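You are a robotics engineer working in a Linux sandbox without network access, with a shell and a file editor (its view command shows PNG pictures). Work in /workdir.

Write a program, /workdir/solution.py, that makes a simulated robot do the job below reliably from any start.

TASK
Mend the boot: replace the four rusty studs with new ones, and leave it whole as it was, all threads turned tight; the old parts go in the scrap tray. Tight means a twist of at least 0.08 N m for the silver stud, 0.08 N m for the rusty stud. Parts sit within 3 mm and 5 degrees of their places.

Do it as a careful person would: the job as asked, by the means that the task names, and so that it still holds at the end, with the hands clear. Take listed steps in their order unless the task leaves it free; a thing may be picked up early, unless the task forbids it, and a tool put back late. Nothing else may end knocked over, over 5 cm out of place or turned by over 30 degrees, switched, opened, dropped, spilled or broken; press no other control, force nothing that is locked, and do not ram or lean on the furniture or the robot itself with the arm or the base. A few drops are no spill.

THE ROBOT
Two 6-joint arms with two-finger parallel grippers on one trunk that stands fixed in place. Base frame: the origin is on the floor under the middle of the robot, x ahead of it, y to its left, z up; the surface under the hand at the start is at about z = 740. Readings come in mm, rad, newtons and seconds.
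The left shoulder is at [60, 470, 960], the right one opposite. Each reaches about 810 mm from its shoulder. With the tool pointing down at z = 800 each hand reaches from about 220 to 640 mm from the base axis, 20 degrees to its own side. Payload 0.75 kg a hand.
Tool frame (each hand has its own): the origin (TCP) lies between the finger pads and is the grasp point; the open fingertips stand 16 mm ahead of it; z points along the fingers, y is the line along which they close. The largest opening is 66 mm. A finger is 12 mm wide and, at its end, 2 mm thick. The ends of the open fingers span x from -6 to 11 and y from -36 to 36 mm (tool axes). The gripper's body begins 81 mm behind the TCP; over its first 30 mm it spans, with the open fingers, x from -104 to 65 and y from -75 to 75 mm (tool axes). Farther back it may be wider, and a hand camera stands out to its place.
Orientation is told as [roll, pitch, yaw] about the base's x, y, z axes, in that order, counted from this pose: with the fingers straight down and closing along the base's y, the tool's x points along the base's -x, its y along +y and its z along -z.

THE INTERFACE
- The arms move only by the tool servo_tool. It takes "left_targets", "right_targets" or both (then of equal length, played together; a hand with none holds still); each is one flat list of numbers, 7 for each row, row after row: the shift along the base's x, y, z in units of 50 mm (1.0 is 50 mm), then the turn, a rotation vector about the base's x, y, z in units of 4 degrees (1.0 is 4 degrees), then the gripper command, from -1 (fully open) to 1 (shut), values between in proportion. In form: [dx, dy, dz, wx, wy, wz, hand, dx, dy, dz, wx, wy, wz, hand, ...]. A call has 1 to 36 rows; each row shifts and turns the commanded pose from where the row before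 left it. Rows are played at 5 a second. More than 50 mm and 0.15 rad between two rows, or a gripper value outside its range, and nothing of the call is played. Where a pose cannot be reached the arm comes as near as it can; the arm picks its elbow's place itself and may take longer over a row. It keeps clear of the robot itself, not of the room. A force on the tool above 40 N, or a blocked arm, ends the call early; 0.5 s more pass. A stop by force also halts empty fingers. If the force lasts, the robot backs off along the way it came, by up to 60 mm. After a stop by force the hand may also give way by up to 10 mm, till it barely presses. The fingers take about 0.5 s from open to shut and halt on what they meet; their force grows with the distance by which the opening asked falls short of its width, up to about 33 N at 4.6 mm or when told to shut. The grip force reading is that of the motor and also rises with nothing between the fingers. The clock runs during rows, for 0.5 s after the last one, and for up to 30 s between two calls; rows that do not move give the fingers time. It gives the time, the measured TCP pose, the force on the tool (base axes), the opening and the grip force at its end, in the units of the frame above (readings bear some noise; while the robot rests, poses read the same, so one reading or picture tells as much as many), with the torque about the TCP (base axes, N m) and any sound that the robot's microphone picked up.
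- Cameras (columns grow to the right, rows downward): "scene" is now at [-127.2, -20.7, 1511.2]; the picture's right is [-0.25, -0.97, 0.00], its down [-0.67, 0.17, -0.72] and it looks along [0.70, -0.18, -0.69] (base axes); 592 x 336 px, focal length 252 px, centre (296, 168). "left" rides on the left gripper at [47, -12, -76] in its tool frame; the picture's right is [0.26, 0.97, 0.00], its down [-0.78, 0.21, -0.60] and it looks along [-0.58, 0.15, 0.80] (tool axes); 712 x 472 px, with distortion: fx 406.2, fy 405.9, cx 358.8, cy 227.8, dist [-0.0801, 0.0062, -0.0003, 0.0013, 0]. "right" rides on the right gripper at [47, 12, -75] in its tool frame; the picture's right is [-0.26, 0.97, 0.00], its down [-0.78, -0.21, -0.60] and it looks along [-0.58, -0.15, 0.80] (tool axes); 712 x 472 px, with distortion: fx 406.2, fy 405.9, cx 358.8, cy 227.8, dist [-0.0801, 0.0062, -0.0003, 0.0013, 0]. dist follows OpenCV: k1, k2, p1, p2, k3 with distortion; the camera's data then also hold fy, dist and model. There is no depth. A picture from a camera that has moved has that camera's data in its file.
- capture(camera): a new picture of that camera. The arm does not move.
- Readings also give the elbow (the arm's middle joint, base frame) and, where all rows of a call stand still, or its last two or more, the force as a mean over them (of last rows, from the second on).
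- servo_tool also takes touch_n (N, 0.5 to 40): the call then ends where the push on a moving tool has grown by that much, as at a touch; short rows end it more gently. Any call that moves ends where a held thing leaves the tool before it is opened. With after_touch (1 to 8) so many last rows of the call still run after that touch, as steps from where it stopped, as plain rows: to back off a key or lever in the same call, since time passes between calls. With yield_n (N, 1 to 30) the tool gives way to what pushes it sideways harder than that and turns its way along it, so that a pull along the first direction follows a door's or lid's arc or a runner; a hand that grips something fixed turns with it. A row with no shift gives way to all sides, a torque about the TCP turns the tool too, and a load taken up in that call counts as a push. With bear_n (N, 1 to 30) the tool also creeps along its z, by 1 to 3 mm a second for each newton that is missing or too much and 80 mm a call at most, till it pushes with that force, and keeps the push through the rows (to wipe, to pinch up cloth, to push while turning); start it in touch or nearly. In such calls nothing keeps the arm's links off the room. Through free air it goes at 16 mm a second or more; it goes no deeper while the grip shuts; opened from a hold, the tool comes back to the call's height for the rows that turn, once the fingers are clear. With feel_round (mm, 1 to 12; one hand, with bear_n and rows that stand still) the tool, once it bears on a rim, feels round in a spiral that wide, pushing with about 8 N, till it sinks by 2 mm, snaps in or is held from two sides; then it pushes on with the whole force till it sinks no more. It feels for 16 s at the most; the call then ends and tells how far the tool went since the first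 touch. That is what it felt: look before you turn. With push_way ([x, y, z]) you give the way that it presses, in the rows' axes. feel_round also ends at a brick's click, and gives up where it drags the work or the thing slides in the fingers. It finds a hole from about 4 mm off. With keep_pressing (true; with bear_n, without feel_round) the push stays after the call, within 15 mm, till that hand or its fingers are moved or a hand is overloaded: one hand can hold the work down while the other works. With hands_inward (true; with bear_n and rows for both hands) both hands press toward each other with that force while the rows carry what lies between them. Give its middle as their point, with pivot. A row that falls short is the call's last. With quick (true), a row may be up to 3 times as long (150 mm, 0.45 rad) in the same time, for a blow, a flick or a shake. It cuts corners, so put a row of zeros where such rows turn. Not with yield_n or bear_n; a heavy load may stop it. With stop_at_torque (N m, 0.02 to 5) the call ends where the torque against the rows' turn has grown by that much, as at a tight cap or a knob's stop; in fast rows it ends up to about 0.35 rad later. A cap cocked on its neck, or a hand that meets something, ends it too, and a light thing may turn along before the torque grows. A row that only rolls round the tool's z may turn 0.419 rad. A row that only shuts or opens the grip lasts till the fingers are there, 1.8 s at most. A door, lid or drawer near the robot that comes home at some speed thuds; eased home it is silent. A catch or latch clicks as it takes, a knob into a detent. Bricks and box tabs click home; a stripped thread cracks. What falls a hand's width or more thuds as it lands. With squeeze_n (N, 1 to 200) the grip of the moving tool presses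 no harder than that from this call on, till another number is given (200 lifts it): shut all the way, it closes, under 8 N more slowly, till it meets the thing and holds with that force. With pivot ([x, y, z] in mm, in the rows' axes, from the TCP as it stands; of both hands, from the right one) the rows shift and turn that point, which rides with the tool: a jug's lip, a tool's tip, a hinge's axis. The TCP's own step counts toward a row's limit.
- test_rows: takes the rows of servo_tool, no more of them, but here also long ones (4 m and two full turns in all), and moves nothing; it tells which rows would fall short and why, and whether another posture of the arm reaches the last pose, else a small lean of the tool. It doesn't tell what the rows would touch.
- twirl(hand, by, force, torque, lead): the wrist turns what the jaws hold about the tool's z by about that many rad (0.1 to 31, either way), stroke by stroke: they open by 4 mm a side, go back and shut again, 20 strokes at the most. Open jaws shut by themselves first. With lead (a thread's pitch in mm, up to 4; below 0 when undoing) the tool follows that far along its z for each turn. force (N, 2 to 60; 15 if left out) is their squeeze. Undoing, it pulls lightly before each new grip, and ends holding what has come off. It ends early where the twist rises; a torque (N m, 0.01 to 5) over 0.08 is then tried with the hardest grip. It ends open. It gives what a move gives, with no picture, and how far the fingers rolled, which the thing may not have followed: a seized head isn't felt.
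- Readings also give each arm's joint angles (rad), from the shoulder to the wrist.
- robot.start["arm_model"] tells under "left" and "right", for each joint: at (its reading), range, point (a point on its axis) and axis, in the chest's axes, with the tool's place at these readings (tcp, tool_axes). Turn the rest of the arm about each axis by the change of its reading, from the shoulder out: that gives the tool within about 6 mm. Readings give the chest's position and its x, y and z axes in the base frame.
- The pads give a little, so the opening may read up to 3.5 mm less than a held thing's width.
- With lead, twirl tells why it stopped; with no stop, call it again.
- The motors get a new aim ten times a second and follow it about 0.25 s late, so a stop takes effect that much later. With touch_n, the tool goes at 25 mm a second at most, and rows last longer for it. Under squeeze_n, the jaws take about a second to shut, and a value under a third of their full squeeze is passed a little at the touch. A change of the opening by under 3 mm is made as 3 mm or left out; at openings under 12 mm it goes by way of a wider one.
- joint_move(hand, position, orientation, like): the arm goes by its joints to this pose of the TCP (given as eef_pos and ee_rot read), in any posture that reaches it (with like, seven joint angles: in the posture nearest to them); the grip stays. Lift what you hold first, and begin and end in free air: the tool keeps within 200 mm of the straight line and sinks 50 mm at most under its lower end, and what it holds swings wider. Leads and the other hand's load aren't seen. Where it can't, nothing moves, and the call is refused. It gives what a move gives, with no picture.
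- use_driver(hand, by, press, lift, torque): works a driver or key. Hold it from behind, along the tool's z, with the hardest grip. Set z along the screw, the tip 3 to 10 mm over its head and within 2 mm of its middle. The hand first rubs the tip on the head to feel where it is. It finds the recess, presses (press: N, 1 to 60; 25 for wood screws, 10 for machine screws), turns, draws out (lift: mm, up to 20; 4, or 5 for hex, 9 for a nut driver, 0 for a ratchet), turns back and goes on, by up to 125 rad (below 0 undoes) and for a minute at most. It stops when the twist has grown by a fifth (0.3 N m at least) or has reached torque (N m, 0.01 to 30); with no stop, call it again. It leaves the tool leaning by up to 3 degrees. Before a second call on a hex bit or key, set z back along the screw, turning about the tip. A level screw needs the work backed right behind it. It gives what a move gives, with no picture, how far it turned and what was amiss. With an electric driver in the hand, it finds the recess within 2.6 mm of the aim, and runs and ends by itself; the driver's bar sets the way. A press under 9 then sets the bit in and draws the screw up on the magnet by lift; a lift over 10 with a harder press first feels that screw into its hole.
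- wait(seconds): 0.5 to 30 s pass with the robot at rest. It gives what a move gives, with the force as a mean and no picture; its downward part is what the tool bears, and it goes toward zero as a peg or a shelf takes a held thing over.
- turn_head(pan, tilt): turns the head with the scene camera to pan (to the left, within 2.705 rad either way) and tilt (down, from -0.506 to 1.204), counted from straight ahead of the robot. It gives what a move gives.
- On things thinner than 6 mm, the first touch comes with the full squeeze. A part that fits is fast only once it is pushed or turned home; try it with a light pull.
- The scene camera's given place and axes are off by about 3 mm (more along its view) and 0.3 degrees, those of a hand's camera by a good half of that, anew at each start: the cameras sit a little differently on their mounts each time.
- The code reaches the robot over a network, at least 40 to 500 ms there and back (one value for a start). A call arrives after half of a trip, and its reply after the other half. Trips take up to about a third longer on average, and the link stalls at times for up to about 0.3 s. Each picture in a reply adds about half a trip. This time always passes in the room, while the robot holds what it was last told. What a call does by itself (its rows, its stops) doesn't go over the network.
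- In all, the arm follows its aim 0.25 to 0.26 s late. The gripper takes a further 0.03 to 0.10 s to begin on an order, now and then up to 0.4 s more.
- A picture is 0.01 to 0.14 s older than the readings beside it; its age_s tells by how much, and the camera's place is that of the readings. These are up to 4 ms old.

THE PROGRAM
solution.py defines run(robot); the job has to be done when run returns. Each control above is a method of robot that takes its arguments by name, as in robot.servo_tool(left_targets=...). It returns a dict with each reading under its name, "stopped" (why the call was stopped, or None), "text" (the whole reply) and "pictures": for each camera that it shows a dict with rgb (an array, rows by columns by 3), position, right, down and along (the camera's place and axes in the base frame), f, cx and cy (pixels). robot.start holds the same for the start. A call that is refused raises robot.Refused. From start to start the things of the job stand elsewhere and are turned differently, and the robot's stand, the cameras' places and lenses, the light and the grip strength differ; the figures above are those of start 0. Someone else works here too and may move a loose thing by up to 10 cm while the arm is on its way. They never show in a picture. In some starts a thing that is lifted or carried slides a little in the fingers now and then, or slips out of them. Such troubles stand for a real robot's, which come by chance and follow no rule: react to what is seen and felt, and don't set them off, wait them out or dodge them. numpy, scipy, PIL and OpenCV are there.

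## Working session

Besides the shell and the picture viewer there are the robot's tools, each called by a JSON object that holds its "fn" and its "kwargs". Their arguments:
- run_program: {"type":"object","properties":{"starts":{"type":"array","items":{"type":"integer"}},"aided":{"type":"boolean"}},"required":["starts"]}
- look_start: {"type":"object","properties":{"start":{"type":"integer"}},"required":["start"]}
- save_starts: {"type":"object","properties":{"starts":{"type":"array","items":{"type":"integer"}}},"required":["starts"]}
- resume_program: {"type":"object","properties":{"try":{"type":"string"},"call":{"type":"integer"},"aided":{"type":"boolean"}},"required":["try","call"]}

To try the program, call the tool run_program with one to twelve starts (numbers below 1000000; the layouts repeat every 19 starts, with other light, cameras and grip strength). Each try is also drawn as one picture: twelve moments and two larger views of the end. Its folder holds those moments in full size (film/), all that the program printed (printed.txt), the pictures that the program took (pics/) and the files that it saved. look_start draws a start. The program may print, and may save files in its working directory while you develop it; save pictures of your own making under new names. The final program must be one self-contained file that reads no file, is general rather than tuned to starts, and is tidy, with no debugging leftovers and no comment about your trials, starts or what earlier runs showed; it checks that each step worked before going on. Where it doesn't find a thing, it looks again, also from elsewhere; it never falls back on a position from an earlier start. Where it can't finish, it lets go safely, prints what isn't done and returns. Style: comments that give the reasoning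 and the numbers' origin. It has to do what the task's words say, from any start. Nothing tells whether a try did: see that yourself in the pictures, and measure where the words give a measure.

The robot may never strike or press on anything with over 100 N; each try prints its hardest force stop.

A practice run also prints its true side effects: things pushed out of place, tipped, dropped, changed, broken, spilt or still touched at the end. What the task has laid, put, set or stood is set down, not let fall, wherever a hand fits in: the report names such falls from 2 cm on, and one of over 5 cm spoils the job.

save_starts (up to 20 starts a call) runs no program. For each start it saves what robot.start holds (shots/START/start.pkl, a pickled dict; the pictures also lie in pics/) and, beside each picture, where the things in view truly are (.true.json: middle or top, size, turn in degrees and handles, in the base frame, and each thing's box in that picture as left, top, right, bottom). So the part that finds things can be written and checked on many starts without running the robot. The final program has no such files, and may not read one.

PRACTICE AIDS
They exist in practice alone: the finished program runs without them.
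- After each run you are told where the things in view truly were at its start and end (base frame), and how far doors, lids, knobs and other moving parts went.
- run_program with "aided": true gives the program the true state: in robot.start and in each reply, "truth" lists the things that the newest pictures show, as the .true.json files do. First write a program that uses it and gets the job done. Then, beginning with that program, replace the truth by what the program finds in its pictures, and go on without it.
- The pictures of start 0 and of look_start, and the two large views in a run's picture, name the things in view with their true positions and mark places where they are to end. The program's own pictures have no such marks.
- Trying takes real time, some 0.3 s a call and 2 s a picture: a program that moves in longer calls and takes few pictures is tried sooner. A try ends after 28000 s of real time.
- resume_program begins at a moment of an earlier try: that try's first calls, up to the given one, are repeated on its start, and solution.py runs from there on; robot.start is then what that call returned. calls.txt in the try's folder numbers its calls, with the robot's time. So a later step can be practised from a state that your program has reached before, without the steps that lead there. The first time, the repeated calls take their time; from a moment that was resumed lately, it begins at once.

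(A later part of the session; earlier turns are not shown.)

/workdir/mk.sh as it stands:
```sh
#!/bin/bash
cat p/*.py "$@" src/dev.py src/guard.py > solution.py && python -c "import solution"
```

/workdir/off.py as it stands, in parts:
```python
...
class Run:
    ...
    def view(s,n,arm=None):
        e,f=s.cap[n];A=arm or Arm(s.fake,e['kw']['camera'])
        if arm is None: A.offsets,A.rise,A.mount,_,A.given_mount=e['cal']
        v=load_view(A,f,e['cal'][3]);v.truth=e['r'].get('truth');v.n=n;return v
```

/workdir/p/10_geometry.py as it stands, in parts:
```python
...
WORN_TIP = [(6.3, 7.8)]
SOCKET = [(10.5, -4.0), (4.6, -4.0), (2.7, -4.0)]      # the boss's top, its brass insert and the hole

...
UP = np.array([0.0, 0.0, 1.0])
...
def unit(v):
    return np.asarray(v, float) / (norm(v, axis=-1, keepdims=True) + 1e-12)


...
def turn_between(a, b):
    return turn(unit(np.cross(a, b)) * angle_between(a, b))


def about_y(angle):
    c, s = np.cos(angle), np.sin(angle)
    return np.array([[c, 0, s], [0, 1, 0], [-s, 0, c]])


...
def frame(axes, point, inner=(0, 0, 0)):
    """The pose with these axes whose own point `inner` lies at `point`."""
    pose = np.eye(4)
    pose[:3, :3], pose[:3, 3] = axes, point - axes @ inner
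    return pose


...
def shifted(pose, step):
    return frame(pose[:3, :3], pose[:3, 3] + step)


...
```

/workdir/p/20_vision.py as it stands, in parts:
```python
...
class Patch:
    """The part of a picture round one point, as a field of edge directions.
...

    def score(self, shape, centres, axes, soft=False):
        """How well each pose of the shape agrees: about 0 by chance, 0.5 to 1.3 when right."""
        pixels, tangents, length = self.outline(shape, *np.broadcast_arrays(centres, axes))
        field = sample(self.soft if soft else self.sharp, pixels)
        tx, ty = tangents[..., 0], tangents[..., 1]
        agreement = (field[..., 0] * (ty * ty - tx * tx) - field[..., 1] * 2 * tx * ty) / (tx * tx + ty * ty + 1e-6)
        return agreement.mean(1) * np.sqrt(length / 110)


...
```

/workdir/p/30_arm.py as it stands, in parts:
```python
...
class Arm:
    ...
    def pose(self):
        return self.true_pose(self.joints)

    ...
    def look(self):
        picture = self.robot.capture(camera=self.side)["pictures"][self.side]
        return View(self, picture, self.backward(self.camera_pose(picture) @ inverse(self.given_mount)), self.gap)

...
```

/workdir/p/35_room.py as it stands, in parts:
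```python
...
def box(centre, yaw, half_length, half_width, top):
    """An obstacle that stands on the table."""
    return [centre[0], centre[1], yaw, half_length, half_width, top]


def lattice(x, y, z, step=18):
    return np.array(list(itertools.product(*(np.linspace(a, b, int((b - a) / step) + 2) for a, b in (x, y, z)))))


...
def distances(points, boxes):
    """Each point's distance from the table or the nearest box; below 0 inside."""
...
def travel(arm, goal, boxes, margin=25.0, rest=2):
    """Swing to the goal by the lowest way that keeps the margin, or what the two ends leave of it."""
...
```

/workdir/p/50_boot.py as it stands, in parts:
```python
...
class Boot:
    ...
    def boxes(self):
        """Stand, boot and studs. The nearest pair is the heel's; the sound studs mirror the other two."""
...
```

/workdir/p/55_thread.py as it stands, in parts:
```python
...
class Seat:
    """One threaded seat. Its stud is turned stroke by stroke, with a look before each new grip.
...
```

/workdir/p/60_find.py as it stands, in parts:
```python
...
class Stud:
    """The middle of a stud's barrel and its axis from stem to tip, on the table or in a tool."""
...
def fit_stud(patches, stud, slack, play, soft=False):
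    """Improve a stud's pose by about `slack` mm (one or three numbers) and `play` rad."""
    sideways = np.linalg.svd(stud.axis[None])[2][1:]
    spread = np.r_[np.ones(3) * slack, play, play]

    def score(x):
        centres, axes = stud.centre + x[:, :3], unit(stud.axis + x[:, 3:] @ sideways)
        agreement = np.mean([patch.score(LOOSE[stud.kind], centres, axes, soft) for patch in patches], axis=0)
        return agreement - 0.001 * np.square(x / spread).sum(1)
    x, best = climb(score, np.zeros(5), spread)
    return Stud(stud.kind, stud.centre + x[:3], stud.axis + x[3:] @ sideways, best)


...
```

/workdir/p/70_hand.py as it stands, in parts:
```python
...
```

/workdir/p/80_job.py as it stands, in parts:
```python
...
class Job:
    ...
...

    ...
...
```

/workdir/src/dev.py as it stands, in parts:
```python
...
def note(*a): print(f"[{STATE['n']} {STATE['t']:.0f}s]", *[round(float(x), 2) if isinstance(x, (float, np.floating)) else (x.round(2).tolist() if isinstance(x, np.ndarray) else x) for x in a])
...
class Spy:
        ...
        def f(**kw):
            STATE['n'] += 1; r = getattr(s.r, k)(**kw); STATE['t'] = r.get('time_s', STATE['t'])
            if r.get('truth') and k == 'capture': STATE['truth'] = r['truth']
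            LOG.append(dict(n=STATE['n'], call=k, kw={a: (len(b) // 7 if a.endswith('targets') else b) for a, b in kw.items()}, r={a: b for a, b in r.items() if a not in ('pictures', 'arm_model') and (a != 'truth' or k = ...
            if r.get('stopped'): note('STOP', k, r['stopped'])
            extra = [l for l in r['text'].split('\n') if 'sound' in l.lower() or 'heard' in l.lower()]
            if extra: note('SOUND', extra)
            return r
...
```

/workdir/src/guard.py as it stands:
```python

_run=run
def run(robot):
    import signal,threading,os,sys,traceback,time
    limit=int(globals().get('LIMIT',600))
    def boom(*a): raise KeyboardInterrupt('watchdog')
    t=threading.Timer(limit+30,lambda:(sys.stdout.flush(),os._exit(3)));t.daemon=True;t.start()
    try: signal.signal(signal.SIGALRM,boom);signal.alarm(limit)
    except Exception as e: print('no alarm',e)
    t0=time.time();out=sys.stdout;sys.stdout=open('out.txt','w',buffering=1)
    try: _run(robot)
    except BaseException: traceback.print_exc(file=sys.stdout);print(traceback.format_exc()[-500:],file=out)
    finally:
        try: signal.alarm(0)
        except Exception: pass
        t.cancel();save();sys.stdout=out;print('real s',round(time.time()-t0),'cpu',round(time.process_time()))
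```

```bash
ASKEW = 0.1                            # how far a stud may lie off the wanted angle in the fingers


def hand_attitudes(azimuth, pitch_step):
    """Tool axes all round, with their cost: pitched as far as the table allows, and leaning sideways."""
    return [(about_z(azimuth + yaw) @ turn([lean, 0, 0]) @ attitude(0, pitch), abs(lean) + 0.15 * pitch ** 2)
            for yaw in np.arange(48) * TURN / 48 for lean in (0, -0.2, 0.2, -0.4, 0.4)
            for pitch in np.arange(-0.66, 0.92, pitch_step)]


def cheapest(arm, options, boxes):
    """Of (cost, pose, opening) the best that the arm reaches, counting tight room as a cost too."""
    best = (np.inf, None, None)
    for cost, pose, opening in sorted(options, key=lambda option: option[0]):
        if cost >= best[0]:
            break
        if arm.room(pose, bend=0.35) > 0 and arm.room(shifted(pose, 25 * UP), bend=0.3) > -0.1:
            joints, fingers = arm.joints_for(pose), carry(pose, finger_points(opening))
            near = min(clearance(fingers, boxes), clearance(fingers + 12 * way_out(pose), boxes))
            cost += (np.interp(near, [-2, 0, 1.5, 3, 6], [9, 3, 0.8, 0.15, 0])
                     + np.interp(clearance(carry(pose, BODY), boxes), [3, 10, 20], [9, 0.6, 0])
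                     + 4 * max(0.6 + KINK - joints[2], 0) + max(abs(joints[5]) - 2.6, 0))
            best = min(best, (cost, pose, opening), key=lambda option: option[0])
    return best if best[0] < 9 else None


def way_out(pose):
    """The steepest way up that keeps a stud midway between the fingers."""
    return unit(UP - pose[2, 1] * pose[:3, 1])


def plan_pick(arm, stud, boxes, cost_of):
    """cost_of rates the stud's axis in the tool. Flat pads hold a stud any way round, so a grip
    that is not across the barrel will do to fetch one from a corner or from the edge of the reach."""
    surface, options = stud.surface() - stud.centre, []
    for axes, cost in hand_attitudes(bearing(stud.axis), 0.06):
        own = surface @ axes
        weights = np.exp(np.outer([1, -1], own[:, 1]) / 0.7)          # the pads give by about that much
        touches = weights @ own / weights.sum(1, keepdims=True)
        middle = np.r_[touches[:, :2].mean(0), max(touches[:, 2].mean(), touches[:, 2].max() - 1)]
        cost += cost_of(stud.axis @ axes) + 0.1 * norm(np.ptp(touches, axis=0)[::2])
        for shallower in (0, 1.5):
            pose = frame(axes, stud.centre, GRIP + shallower * UP - middle)
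            options.append((cost + 0.5 * shallower, pose, np.ptp(own[:, 1]) + 9))
    return cheapest(arm, options, boxes)


def pick(arm, stud, plan, boxes):
    cost, goal, arm.opening = plan
    note("pick", arm.side, stud.kind, stud.centre, np.degrees(angle_between(stud.axis, UP)), stud.score, "cost", cost, "axis", stud.axis @ goal[:3, :3], "up", goal[2, :3], nearest_truth(stud.centre))
    travel(arm, shifted(goal, 22 * way_out(goal)), boxes + [stud.box()])
    for _ in range(3):                         # a last look takes out what the readings are off by here
        view = arm.look()
        seen, score = spot(view, LOOSE[stud.kind], stud.centre, 12.0, stud.axis)
        step = view.on_level(view.pixels(seen), stud.centre[2])[0] - stud.centre
        note("  aim", step, score, in_sight(view, stud.centre, boxes))
        if score < 0.35:
            if in_sight(view, stud.centre, boxes):
                raise Mishap("a stud is no longer where it was seen")
            break
        ray = unit(stud.centre - view.camera[:3, 3])
        step -= (ray[2] > -0.7) * ray * (ray @ step)                  # a flat look tells nothing along its line
        stud.centre, goal = stud.centre + step, shifted(goal, step)
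        if norm(step) < 3:
            break
        arm.move(shifted(goal, 22 * way_out(goal)), 6, rest=2)
    arm.move(shifted(goal, 8 * way_out(goal)), 6)
    arm.move(goal, 3)
    miss = arm.settle(goal, 1.2, 3)
    held = stud.carried(inverse(arm.pose))
    gap = arm.grip(0)
    note("  grip", miss, gap, held.centre, arm.push)
    if gap < 12:
        raise Mishap("the fingers missed a stud")
    arm.held = held
    arm.move(shifted(arm.pose, 25 * way_out(goal)), 6, rest=2)
    check_grip(arm.look())


def check_grip(view):
    """Measure the held stud's pose in the tool; says whether it is seen to be held across its barrel."""
    held = view.arm.held
    if abs(held.axis[1]) < 0.35 and view.gap < 17.6:
        held = Stud(held.kind, held.centre * [1, 0, 1], held.axis * [1, 0, 1])
    patches = [Patch(view, held.centre, in_hand=True)]
    guesses = [Stud(held.kind, held.centre, about_y(pitch) @ held.axis) for pitch in (0, -0.3, 0.3)]
    fits = [fit_stud(patches, fit_stud(patches, guess, [1.5, 0.4, 1.5], 0.1, True), 0.4, 0.04) for guess in guesses]
    best = max(fits, key=lambda fit: fit.score)
    note("  in hand", held.centre, held.axis, "->", best.centre, best.axis, best.score, view.gap, "tilt", np.degrees(angle_between(view.tool[:3, :3] @ best.axis, UP)), nearest_truth(carry(view.tool, GRIP)))
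    view.arm.held = best if best.score > 0.4 else Stud(held.kind, held.centre, held.axis)
    return best.score > 0.4 and abs(best.axis[1]) < 0.15


def plan_put(arm, places, boxes, cost_of):
    """cost_of rates the stud's axis as it will lie; places are (cost, point on the support)."""
    surface, options = arm.held.surface() - arm.held.centre, []
    for axes, cost in hand_attitudes(0, 0.03 if len(places) == 1 else 0.12):
        cost, height = cost + cost_of(axes @ arm.held.axis), -(surface @ axes[2]).min()
        options += [(cost + more, frame(axes, place + height * UP, arm.held.centre), arm.gap + 10) for more, place in places]
    return cheapest(arm, options, boxes)


def put(arm, plan):
    """From above the planned pose: sink until the stud touches, then let go and rise."""
    cost, goal, opening = plan
    arm.move(shifted(goal, 6 * way_out(goal)), 6)
    arm.feel(-14, 3.5)
    stud = arm.held.carried(arm.pose)
    note("put", arm.side, "cost", cost, stud.centre, np.degrees(angle_between(stud.axis, UP)), np.degrees(bearing(stud.axis)), (arm.pose - goal)[:3, 3], "up", goal[2, :3])
    arm.ease_off()
    arm.held = None
    arm.grip(opening)
    arm.move(shifted(arm.pose, 30 * way_out(goal)), 6, rest=0, learn=0)
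    return stud


E
cat > p/80_job.py <<'E'
# ---------------------------------------------------------------------------- the job
# A new stud has to come into the right hand tip first. A grip can tip it by up to 80 degrees, so
# it is set down and taken again until it leans at 39 degrees. These are the grips still needed
# (more near the limits), by the angle between its axis and the fingers and by its tilt when let go.
GRIPS_HELD = np.radians([0, 48, 58, 98, 108, 145, 180]), [1, 1.1, 2, 2.1, 3, 3.1, 4]
GRIPS_LAID = (np.radians([0, 20, 37, 41, 50, 66, 84, 92, 104, 116, 126, 150, 174, 180]),
              [1.6, 1, 0, 0, 1, 1.4, 1, 1, 2.4, 2, 2, 3.4, 3, 3])
CLOSE, WIDE = (150, 45), (280, 160)            # distance of the camera, and radius searched


class Job:
    """The boot is in the right arm's reach only, the new studs in the left's; they change hands on the table."""

    def __init__(self, robot):
        self.left, self.right = self.arms = Arm(robot, "left"), Arm(robot, "right")
        self.boot, self.tray, self.block = None, Tray(), Block()
        self.clues = {"new": [], "rusty": []}  # where loose studs were last seen, laid or lost
        self.astray = 0                        # rusty studs that are neither on the boot nor in the tray
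        self.misfit = False                    # the stud in the right hand would not go in as it is held

    def boxes(self):
        if self.boot is None:
            return ANYTHING
        return [TRUNK] + self.boot.boxes() + self.tray.boxes() + self.block.boxes()

    def seats(self, kind):
        return [seat for seat in self.boot.seats if seat.kind == kind and not seat.tight]

    def park(self, arm):
        rest = frame(attitude(0, 0), arm.shoulder + [290, 0, 60])
        if norm((arm.pose - rest)[:3, 3]) > 40:
            travel(arm, rest, self.boxes(), rest=0)

    def use(self, arm):
        self.park(self.left if arm is self.right else self.right)
        return arm

    def find_tray(self, arm):
        self.tray.find(arm, [(x, y) for x in (540, 400, 660) for y in (0, -150, 150)], self.boxes())

    def set_up(self):
        self.boot = Boot(self.use(self.right))
        boxes = self.boxes() + [box((550, 200), 0, 330, 400, Tray.RIM)]
        view = self.block.find(self.use(self.left), [(x, y) for x in (550, 400) for y in (180, 380, 0)], boxes)
        if len(plate_holes(view)) < 2:
            raise Trouble("the holes of the stud block were not found")
        views = calibrate(view, plate_holes, PLATE, boxes)[1]
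        self.block.label[:] = 0
        self.block.update(views)
        if self.tray.update(views) < 0.8:
            self.find_tray(self.left)

    # ---- looking for loose studs
    def survey(self, arm, kind, place, distance, radius, rolls=(1.25, 0, -1.25)):
        rolls = sorted(rolls, key=lambda roll: -roll * arm.joints[5] * arm.sense[5])
        views = [view for roll in rolls if (view := look_at(arm, place + 10 * UP, self.boxes(), distance, -0.2, roll))]
        self.tray.update(views)
        if arm is self.left:
            self.block.update(views)
        found = find_studs(views, kind, place, radius, self.boxes())
        note("survey", arm.side, kind, place.round(), distance, [v.n for v in views], *[(s.centre.round().tolist(), round(np.degrees(angle_between(s.axis, UP))), round(float(s.score), 2)) for s in found])
        return found

    def nearer_arm(self, place):
        return self.left if place[1] > 60 or (place[1] > -40 and place[0] > 440) else self.right

    def locate(self, kind):
        """Look closely at each clue, then round it, then all over the table. Gives an arm and the
        studs that it sees there, the best first."""
        clues = self.clues[kind]
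        last = clues[0] if clues else self.block.pose[:3, 3]
        sweep = sorted(lattice((300, 680), (-480, 480), (TABLE, TABLE), 195)[::2], key=lambda place: norm(place - last))
        sweep.insert(0, np.r_[last[:2], TABLE])
        for attempt in range(40):
            rolls = np.array([1.25, 0, -1.25]) + (0, 0.6, -0.6)[attempt % 3]
            if clues:
                place = clues.pop(0)
                arm = self.use(self.nearer_arm(place) if kind == "new" or not self.by_left else self.left)
                found = [stud for stud in self.survey(arm, kind, place, *CLOSE, rolls) if kind == "new" or not self.tray.holds(stud)]
                if found and found[0].score > 0.53:
                    return arm, found
            elif sweep:
                place = sweep.pop(0)
                found = self.survey(self.use(self.nearer_arm(place)), kind, place, *WIDE, rolls)
                clues += [np.r_[stud.centre[:2], TABLE] for stud in found
                          if stud.score > 0.5 and (kind == "new" or not self.tray.holds(stud))]
        raise Trouble(f"a {kind} stud was not found")

    # ---- the steps
    def fetch(self, kind):
        arm, (stud, *others) = self.locate(kind)
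        clues, place = self.clues[kind], np.r_[stud.centre[:2], SOLE if stud.centre[2] > SOLE else TABLE]
        clues[:] = [clue for clue in clues if all(norm((clue - seen.centre)[:2]) > 15 for seen in [stud] + others)]
        clues += [np.r_[other.centre[:2], TABLE] for other in others if other.score > 0.53] + [place]
        wanted = self.seats("empty")[0].plan() if kind == "new" else None

        def cost_of(axis):
            if kind == "rusty":
                return min(5 * abs(axis[1]), 1)
            if arm is self.right and angle_between(axis, wanted) < 0.7 * ASKEW:
                return 4 * angle_between(axis, wanted) - 1
            return min(np.interp(angle_between(axis, -UP), *GRIPS_HELD) + 40 * axis[1] ** 2, 4.2)
        boxes = self.boxes() + [other.box() for other in others if other.score > 0.53]
        plan = plan_pick(arm, stud, boxes, cost_of)
        if plan is None:
            raise Mishap("a stud lies where the fingers cannot get at it")
        self.misfit = False
        pick(arm, stud, plan, boxes)
        clues.pop()

    def hover(self, arm, plan, boxes):
        """Bring the held stud over its place, and make sure that the tray has not been moved meanwhile."""
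        goal = plan[1]
        travel(arm, shifted(goal, 40 * way_out(goal)), boxes)
        if not self.tray.agrees(arm.look()):
            before = self.tray.place
            self.find_tray(arm)
            if norm((self.tray.place - before) * [1, 1, 60]) > 8:
                raise Mishap("the tray has been moved")
            travel(arm, shifted(goal, 40 * way_out(goal)), boxes)

    def lay_down(self, arm):
        """Set the held stud on the freest spot that both arms reach, its tip up and toward the robot."""
        kind = arm.held.kind
        boxes = self.boxes() + [box(clue, 0, 25, 25, TABLE + 30) for clues in self.clues.values() for clue in clues]

        def room(place):
            reach = max(norm((place - each.shoulder)[:2]) for each in self.arms)
            around = clearance(place[None] + 200 * UP, [each[:5] + [TABLE + 200] for each in boxes])
            return min(around, 85) - max(reach - 540, 0) - 0.02 * abs(place[0] - 325)
        place = max(lattice((280, 380), (-50, 50), (TABLE, TABLE), 11), key=room)

        def cost_of(axis):
            grips = np.interp(angle_between(axis, UP), *GRIPS_LAID)
            return (grips + 0.25 * abs(wrap(bearing(axis) - np.pi))) * (1 if kind == "new" else 0.5)
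        plan = plan_put(arm, [(0, place)], boxes, cost_of)
        if plan is None:
            raise Trouble("there is no room to set a stud down")
        self.hover(arm, plan, boxes)
        put(arm, plan)
        self.clues[kind].insert(0, place)

    def scrap(self, arm):
        """Set the held rusty stud down in the tray, or pass it to the other arm if that is too far."""
        tray = self.tray
        self.find_tray(arm)
        boxes = self.boxes() + [stud.carried(tray.pose).box() for stud in tray.contents]
        places = [(0.02 * abs(own[:2]).max() + sum(0.3 * max(27 - norm((own - stud.centre)[:2]), 0) for stud in tray.contents),
                   carry(tray.pose, own)) for own in lattice((-36, 36), (-36, 36), (tray.FLOOR - tray.RIM,) * 2, 15)[::2]]
        plan = plan_put(arm, places, boxes, lambda axis: 0.5 * abs(angle_between(axis, UP) - RESTS[1:]).min())
        self.by_left = arm is self.right and (plan is None or plan[0] > 5)
        if plan is None or self.by_left:
            return self.lay_down(arm)
        self.hover(arm, plan, boxes)
        put(arm, plan)
        self.count_scrap(arm)

    def count_scrap(self, arm):
        removed = 4 - len(self.seats("rusty"))
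        for rolls in ((1.25, 0, -1.25), (2.0, 0.7, -0.7, -2.0)):
            found = self.survey(arm, "rusty", np.r_[self.tray.place[:2], TABLE], 190, 85, rolls)
            self.tray.contents = [stud.carried(inverse(self.tray.pose)) for stud in found if self.tray.holds(stud)][:removed]
            self.astray = removed - len(self.tray.contents)
            if not self.astray:
                return

    def step(self):
        """Do what the state of things calls for next; says whether there was anything to do."""
        arm = self.left if self.left.held else self.right
        if arm.held and arm.held.kind == "rusty":
            self.scrap(arm)
        elif arm.held:
            seat = self.seats("empty")[0]
            if arm is self.left or self.misfit or not arm.held.score or angle_between(arm.held.axis, seat.plan()) > 1.5 * ASKEW:
                self.lay_down(arm)
                if self.misfit:
                    self.boot.locate()
            else:
                self.misfit = True
                seat.start(self.boxes())
                seat.screw_home(self.boxes())
        elif self.seats("new"):
            self.boot.locate()
            self.seats("new")[0].screw_home(self.boxes())
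        elif self.astray:
            self.fetch("rusty")
        elif self.seats("empty"):
            self.fetch("new")
        elif self.seats("rusty"):
            self.use(self.right)
            self.boot.locate()
            max(self.seats("rusty"), key=lambda seat: norm(seat.home - arm.shoulder)).unscrew(self.boxes())
            self.astray += 1
        else:
            return False
        return True

    def recover(self, mishap):
        """Free the hands, and note where to look for what has fallen."""
        for arm in self.arms:
            if not arm.held and arm.opening < CLEAR_GAP - 5:
                arm.ease_off()
                arm.grip(CLEAR_GAP)
            if clearance(carry(arm.pose, finger_points(arm.gap)), self.boxes()) < 25:
                arm.move(shifted(arm.pose, 35 * UP), 8)
        if isinstance(mishap, Dropped):
            under = [np.r_[mishap.place[:2], level] for level in (SOLE, TABLE)]
            self.clues[mishap.kind][:0] = [place for place in under if distances(place, self.boxes()) < 20]
            if mishap.kind == "rusty":
                self.count_scrap(self.use(self.nearer_arm(self.tray.place)))

    def work(self):
        self.by_left = False
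        self.set_up()
        for _ in range(120):
            try:
                if not self.step():
                    return
            except Mishap as mishap:
                print(f"Looking again: {mishap}.")
                note("MISHAP", mishap)
                self.recover(mishap)
        raise Trouble("too much went wrong")


def run(robot):
    job = Job(robot)
    try:
        job.work()
    except (Trouble, Mishap) as trouble:
        print(f"Not finished: {trouble}.")
    for arm in job.arms:
        job.park(arm)
E
sed -i 's/^ANYTHING = .*/&\nTRUNK = box((0, 0), 0, 185, 650, TABLE + 85)               # the beam that carries both arms/' p/40_calib.py
cat >> src/dev.py <<'E'
def peek(arm):
    if not STATE.get('truth'): return ''
    arm.look(); return nearest_truth(carry(arm.pose, GRIP))
E
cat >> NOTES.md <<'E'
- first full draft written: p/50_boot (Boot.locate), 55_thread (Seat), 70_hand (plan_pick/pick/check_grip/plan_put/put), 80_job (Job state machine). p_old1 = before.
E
cat > c4.py <<'E'
exec(open('off.py').read())
note=print
R=Run('014_start12');ims=[]
for n in(64,66,68,72):
    v=R.view(n);v.arm.held=Stud('rusty',[3.4,0,12.57],-UP);check_grip.__globals__['nearest_truth']=lambda p:0;check_grip(v)
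    h=v.arm.held.carried(v.tool);ims.append(drawp(v,LOOSE['rusty'],h.centre,h.axis))
for n in(66,68):
    v=R.view(n);p,sc=spot(v,SEATED['empty'],np.array([407,-302,871.]),12);print(p,sc,spot(v,SEATED['rusty'],p)[1]);ims.append(drawp(v,SEATED['empty'],p))
for n in (241,308): print('ring on stud',spot(R.view(n),SEATED['empty'],np.array([403,-306,871.]),12)[1])
mont(ims,cols=6,scale=.85)
E
python c4.py
```

```text
  in hand [ 3.4   0.   12.57] [-0. -0. -1.] -> [ 2.52 -0.47 14.47] [-0.05  0.06 -1.  ] 0.7958025997032726 16.7 tilt 4.606063896855338 0
  in hand [ 3.4   0.   12.57] [-0. -0. -1.] -> [ 2.29 -0.48 15.02] [-0.02  0.03 -1.  ] 0.8009320567246719 16.7 tilt 1.8940079337530187 0
  in hand [ 3.4   0.   12.57] [-0. -0. -1.] -> [ 2.33 -0.5  14.95] [-0.06  0.05 -1.  ] 0.8521043638686752 16.7 tilt 4.150716996979041 0
  in hand [ 3.4   0.   12.57] [-0. -0. -1.] -> [ 2.38 -0.49 14.73] [-0.04  0.06 -1.  ] 0.8847166209645366 16.7 tilt 3.5948523237715784 0
[ 405.31 -300.94  863.56] 0.98861647 0.52186054
[ 406.05 -301.07  864.67] 0.95847374 0.47581023
ring on stud 0.5442302
ring on stud 0.37371883
```

View /workdir/v/a.png

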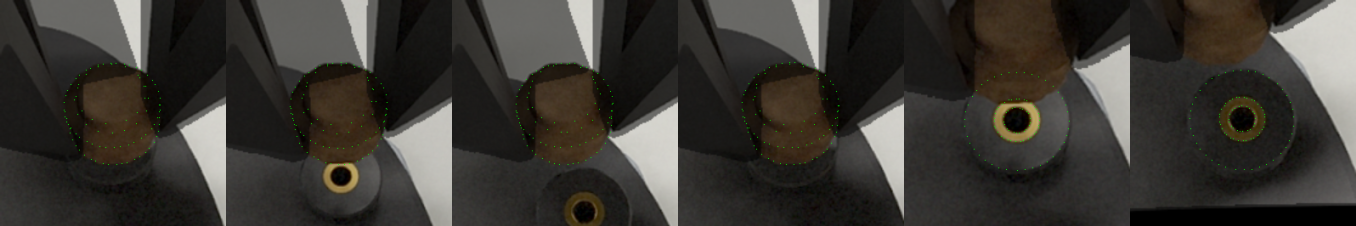

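```bash
cd /workdir && cat > ed.py <<'E'
def sub(f,a,b):
    import glob;f=glob.glob(f'p/{f}*')[0] if f[0].isdigit() else f
    s=open(f).read();assert a in s,(f,a);open(f,'w').write(s.replace(a,b))
def between(f,a,b,new):
    import glob;f=glob.glob(f'p/{f}*')[0] if f[0].isdigit() else f
    s=open(f).read();i=s.index(a);j=s.index(b,i) if b else len(s);open(f,'w').write(s[:i]+new+s[j:])
E
python - <<'E'
from ed import *
sub('10','[(10.5, -4.0), (4.6, -4.0), (2.7, -4.0)] ','[(10.0, -4.0), (4.4, -4.0), (2.55, -4.0)]')
between('60','    """Improve a stud','\n    def score','''    """Improve a stud's pose by about `slack` mm (along x, y, z) and `play` rad (about y, toward y)."""
    across = unit(np.cross(stud.axis, [1e-6, 1, 0]))
    sideways, spread = np.array([across, np.cross(across, stud.axis)]), np.r_[np.ones(3) * slack, np.ones(2) * play]
''')
between('70','    held = view.arm.held','    best = max(fits','''    held, loose = view.arm.held, 1.0
    if abs(held.axis[1]) < 0.35 and view.gap < 17.6:                  # the pads have squared it up
        held, loose = Stud(held.kind, held.centre * [1, 0, 1], held.axis * [1, 0, 1]), 0.1
    patches, slack, play = [Patch(view, held.centre, in_hand=True)], np.array([1.5, 0.3, 1.5]), np.array([0.1, 0.1 * loose])
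    guesses = [Stud(held.kind, held.centre, about_y(pitch) @ held.axis) for pitch in (0, -0.3, 0.3)]
    fits = [fit_stud(patches, fit_stud(patches, guess, slack, play, True), slack / 3, play / 3) for guess in guesses]
''')
E
cat > src/e9.py <<'E'
LIMIT=800
FETCH={5,0}
BOOTS=[573,505,493,484,525,466,494,527,474,560,355,533,486,454,562,588,600,580,593]
_full=run
def run(robot):
    lay=BOOTS.index([t for t in robot.start['truth'] if t['name'].endswith('boot')][0]['centre'][0])
    if lay not in FETCH: return _full(robot)
    def unscrew(s,boxes): s.kind='empty';J.astray-=1
    def start(s,boxes):
        A=s.arm;R=s.pose(.5)[:3,:3];travel(A,frame(turn_between(R@A.held.axis,UP)@R,s.home+45*UP,A.held.centre),boxes);note('FINAL');check_grip(A.look())
        k=J.boot.seats.index(s);bx=J.boxes()+[box(p,0,20,20,765) for p in DUMP]
        pl=[(0,p) for p in lattice((240,330),(-480,-330),(740,740),31)[::2] if distances(p+200*UP,[b[:5]+[940] for b in bx])>40][:6]
        plan=plan_put(A,pl,bx,lambda a:0);travel(A,shifted(plan[1],40*UP),bx);DUMP.append(put(A,plan).centre);s.tight=True;s.kind='rusty'
    DUMP=[];Seat.unscrew=unscrew;Seat.start=start;Seat.screw_home=lambda s,b:0
    J=Job(robot);J.work()
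E
./mk.sh src/e9.py
```

```text
(no output)
```

{"fn": "run_program", "kwargs": {"starts": [10,5,0], "aided": true}}

```text
start 10: the program ran to its end; ended at 745 s after 434 calls; force stops 0; side effects: none; picture: runs/016_start10/film.png
truly, at the start (base frame, mm): football boot middle [355.0, -230.0, 803.0], turned 173.0 degrees; silver stud middle [341.0, -200.0, 871.0], turned 173.0 degrees; silver stud middle [286.0, -251.0, 871.0], turned 173.0 degrees; rusty stud middle [447.0, -218.0, 871.0], turned 173.0 degrees; rusty stud middle [441.0, -263.0, 871.0], turned 173.0 degrees; rusty stud middle [334.0, -256.0, 871.0], turned 173.0 degrees; rusty stud middle [293.0, -194.0, 871.0], turned 173.0 degrees; scrap top [554.0, -53.0, 744.0], turned 85.0 degrees
truly, at the end (base frame, mm): football boot middle [356.0, -233.0, 803.0], turned 172.0 degrees; silver stud middle [342.0, -203.0, 871.0], turned 172.0 degrees; silver stud middle [441.0, -269.0, 871.0], turned 3.0 degrees; silver stud middle [286.0, -252.0, 871.0], turned 172.0 degrees; rusty stud middle [294.0, -195.0, 872.0], turned 133.0 degrees; scrap top [554.0, -53.0, 744.0], turned 85.0 degrees; scrap tray middle [554.0, -53.0, 755.0], turned 85.0 degrees
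^^^^^^
           ~~~~~~~~~~~~^^
    nap()
    ~~~^^
       ~~~~~~~~~~~~~^^^^^^^^^^^^^^^^^^^^
  File "solution.py", line 1651, in boom
    def boom(*a): raise KeyboardInterrupt('watchdog')
                  ^^^^^^^^^^^^^^^^^^^^^^^^^^^^^^^^^^^
KeyboardInterrupt: watchdog

real s 800 cpu 38

start 5: the program ran to its end; ended at 557 s after 371 calls; force stops 0; side effects: none; picture: runs/016_start5/film.png
truly, at the start (base frame, mm): football boot middle [466.0, -225.0, 803.0], turned -133.0 degrees; silver stud middle [488.0, 160.0, 749.0], turned 108.0 degrees; silver stud middle [621.0, 268.0, 757.0], turned 77.0 degrees; silver stud middle [433.0, -219.0, 871.0], turned -133.0 degrees; silver stud middle [567.0, 136.0, 749.0], turned 175.0 degrees; silver stud middle [664.0, 160.0, 749.0], turned -41.0 degrees; silver stud middle [441.0, -294.0, 871.0], turned -133.0 degrees; rusty stud middle [474.0, -258.0, 871.0], turned -133.0 degrees; rusty stud middle [399.0, -254.0, 871.0], turned -133.0 degrees; scrap top [538.0, 40.0, 744.0], turned -174.0 degrees; scrap tray middle [538.0, 40.0, 755.0], turned -174.0 degrees
truly, at the end (base frame, mm): football boot middle [466.0, -225.0, 803.0], turned -133.0 degrees; scrap top [538.0, 40.0, 744.0], turned -174.0 degrees; green stud block middle [585.0, 210.0, 749.0], turned -90.0 degrees
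 run
    J=Job(robot);J.work()
                 ~~~~~~^^
  File "solution.py", line 1577, in work
    if not self.step():
           ~~~~~~~~~^^
  File "solution.py", line 1548, in step
    self.fetch("new")
    ~~~~~~~~~~^^^^^^^
  File "solution.py", line 1451, in fetch
    arm, (stud, *others) = self.locate(kind)
                           ~~~~~~~~~~~^^^^^^
  File "solution.py", line 1447, in locate
    raise Trouble(f"a {kind} stud was not found")
<run_path>.Trouble: a new stud was not found

real s 576 cpu 78

start 0: the program ran to its end; ended at 666 s after 348 calls; force stops 0; side effects: none; picture: runs/016_start0/film.png
truly, at the start (base frame, mm): football boot middle [573.0, -343.0, 803.0], turned -172.0 degrees; silver stud middle [702.0, 125.0, 750.0], turned 106.0 degrees; silver stud middle [522.0, 102.0, 758.0], turned -76.0 degrees; silver stud middle [551.0, -318.0, 871.0], turned -172.0 degrees; silver stud middle [696.0, 189.0, 750.0], turned 131.0 degrees; silver stud middle [511.0, -381.0, 871.0], turned -172.0 degrees; rusty stud middle [658.0, -308.0, 871.0], turned -172.0 degrees; rusty stud middle [664.0, -353.0, 871.0], turned -172.0 degrees; rusty stud middle [559.0, -373.0, 871.0], turned -172.0 degrees; rusty stud middle [503.0, -323.0, 871.0], turned -172.0 degrees; scrap top [595.0, -50.0, 744.0], turned -31.0 degrees; scrap tray middle [595.0, -50.0, 755.0], turned -31.0 degrees; green stud block middle [585.0, 160.0, 749.0], turned -90.0 degrees
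truly, at the end (base frame, mm): football boot middle [573.0, -343.0, 803.0], turned -172.0 degrees; silver stud middle [305.0, -333.0, 722.0], turned 15.0 degrees; silver stud middle [266.0, -393.0, 749.0], turned -80.0 degrees; silver stud middle [296.0, -479.0, 750.0], turned -19.0 degrees; silver stud middle [226.0, -429.0, 750.0], turned 134.0 degrees; scrap top [595.0, -50.0, 744.0], turned -31.0 degrees; scrap tray middle [595.0, -50.0, 755.0], turned -31.0 degrees
real s 472 cpu 52
```

```bash
cd /workdir && cat o.sh && ls && ls p && wc -l p/*.py
```

```text
#!/bin/bash
# compact view of a run's notes
sed -e 's/, /,/g; s/\]\s*\[/][/g; s/  */ /g' runs/$1/out.txt | cut -c1-${2:-130}
a1.py
a10.py
a11.py
a2.py
a3.py
a4.py
a5.py
a6.py
a7.py
a8.py
a9.py
b1.py
b2.py
b3.py
b4.py
b5.py
b6.py
b7.py
b8.py
c1.py
c2.py
c3.py
c4.py
cal1.pkl
cal2.pkl
cal8.pkl
crop.py
ed.py
holes.pkl
kin0.py
lg.py
mk.sh
mont.py
o.sh
off.py
p
p_old1
pics
plot.py
rc2.pkl
rc6.pkl
rc8.pkl
runs
shots
solution.py
src
start0
top.txt
tr.py
v
10_geometry.py
20_vision.py
30_arm.py
35_room.py
40_calib.py
45_table.py
50_boot.py
55_thread.py
60_find.py
70_hand.py
80_job.py
  127 p/10_geometry.py
  205 p/20_vision.py
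  207 p/30_arm.py
   73 p/35_room.py
   74 p/40_calib.py
  135 p/45_table.py
   95 p/50_boot.py
  211 p/55_thread.py
  115 p/60_find.py
  118 p/70_hand.py
  233 p/80_job.py
 1593 total
```

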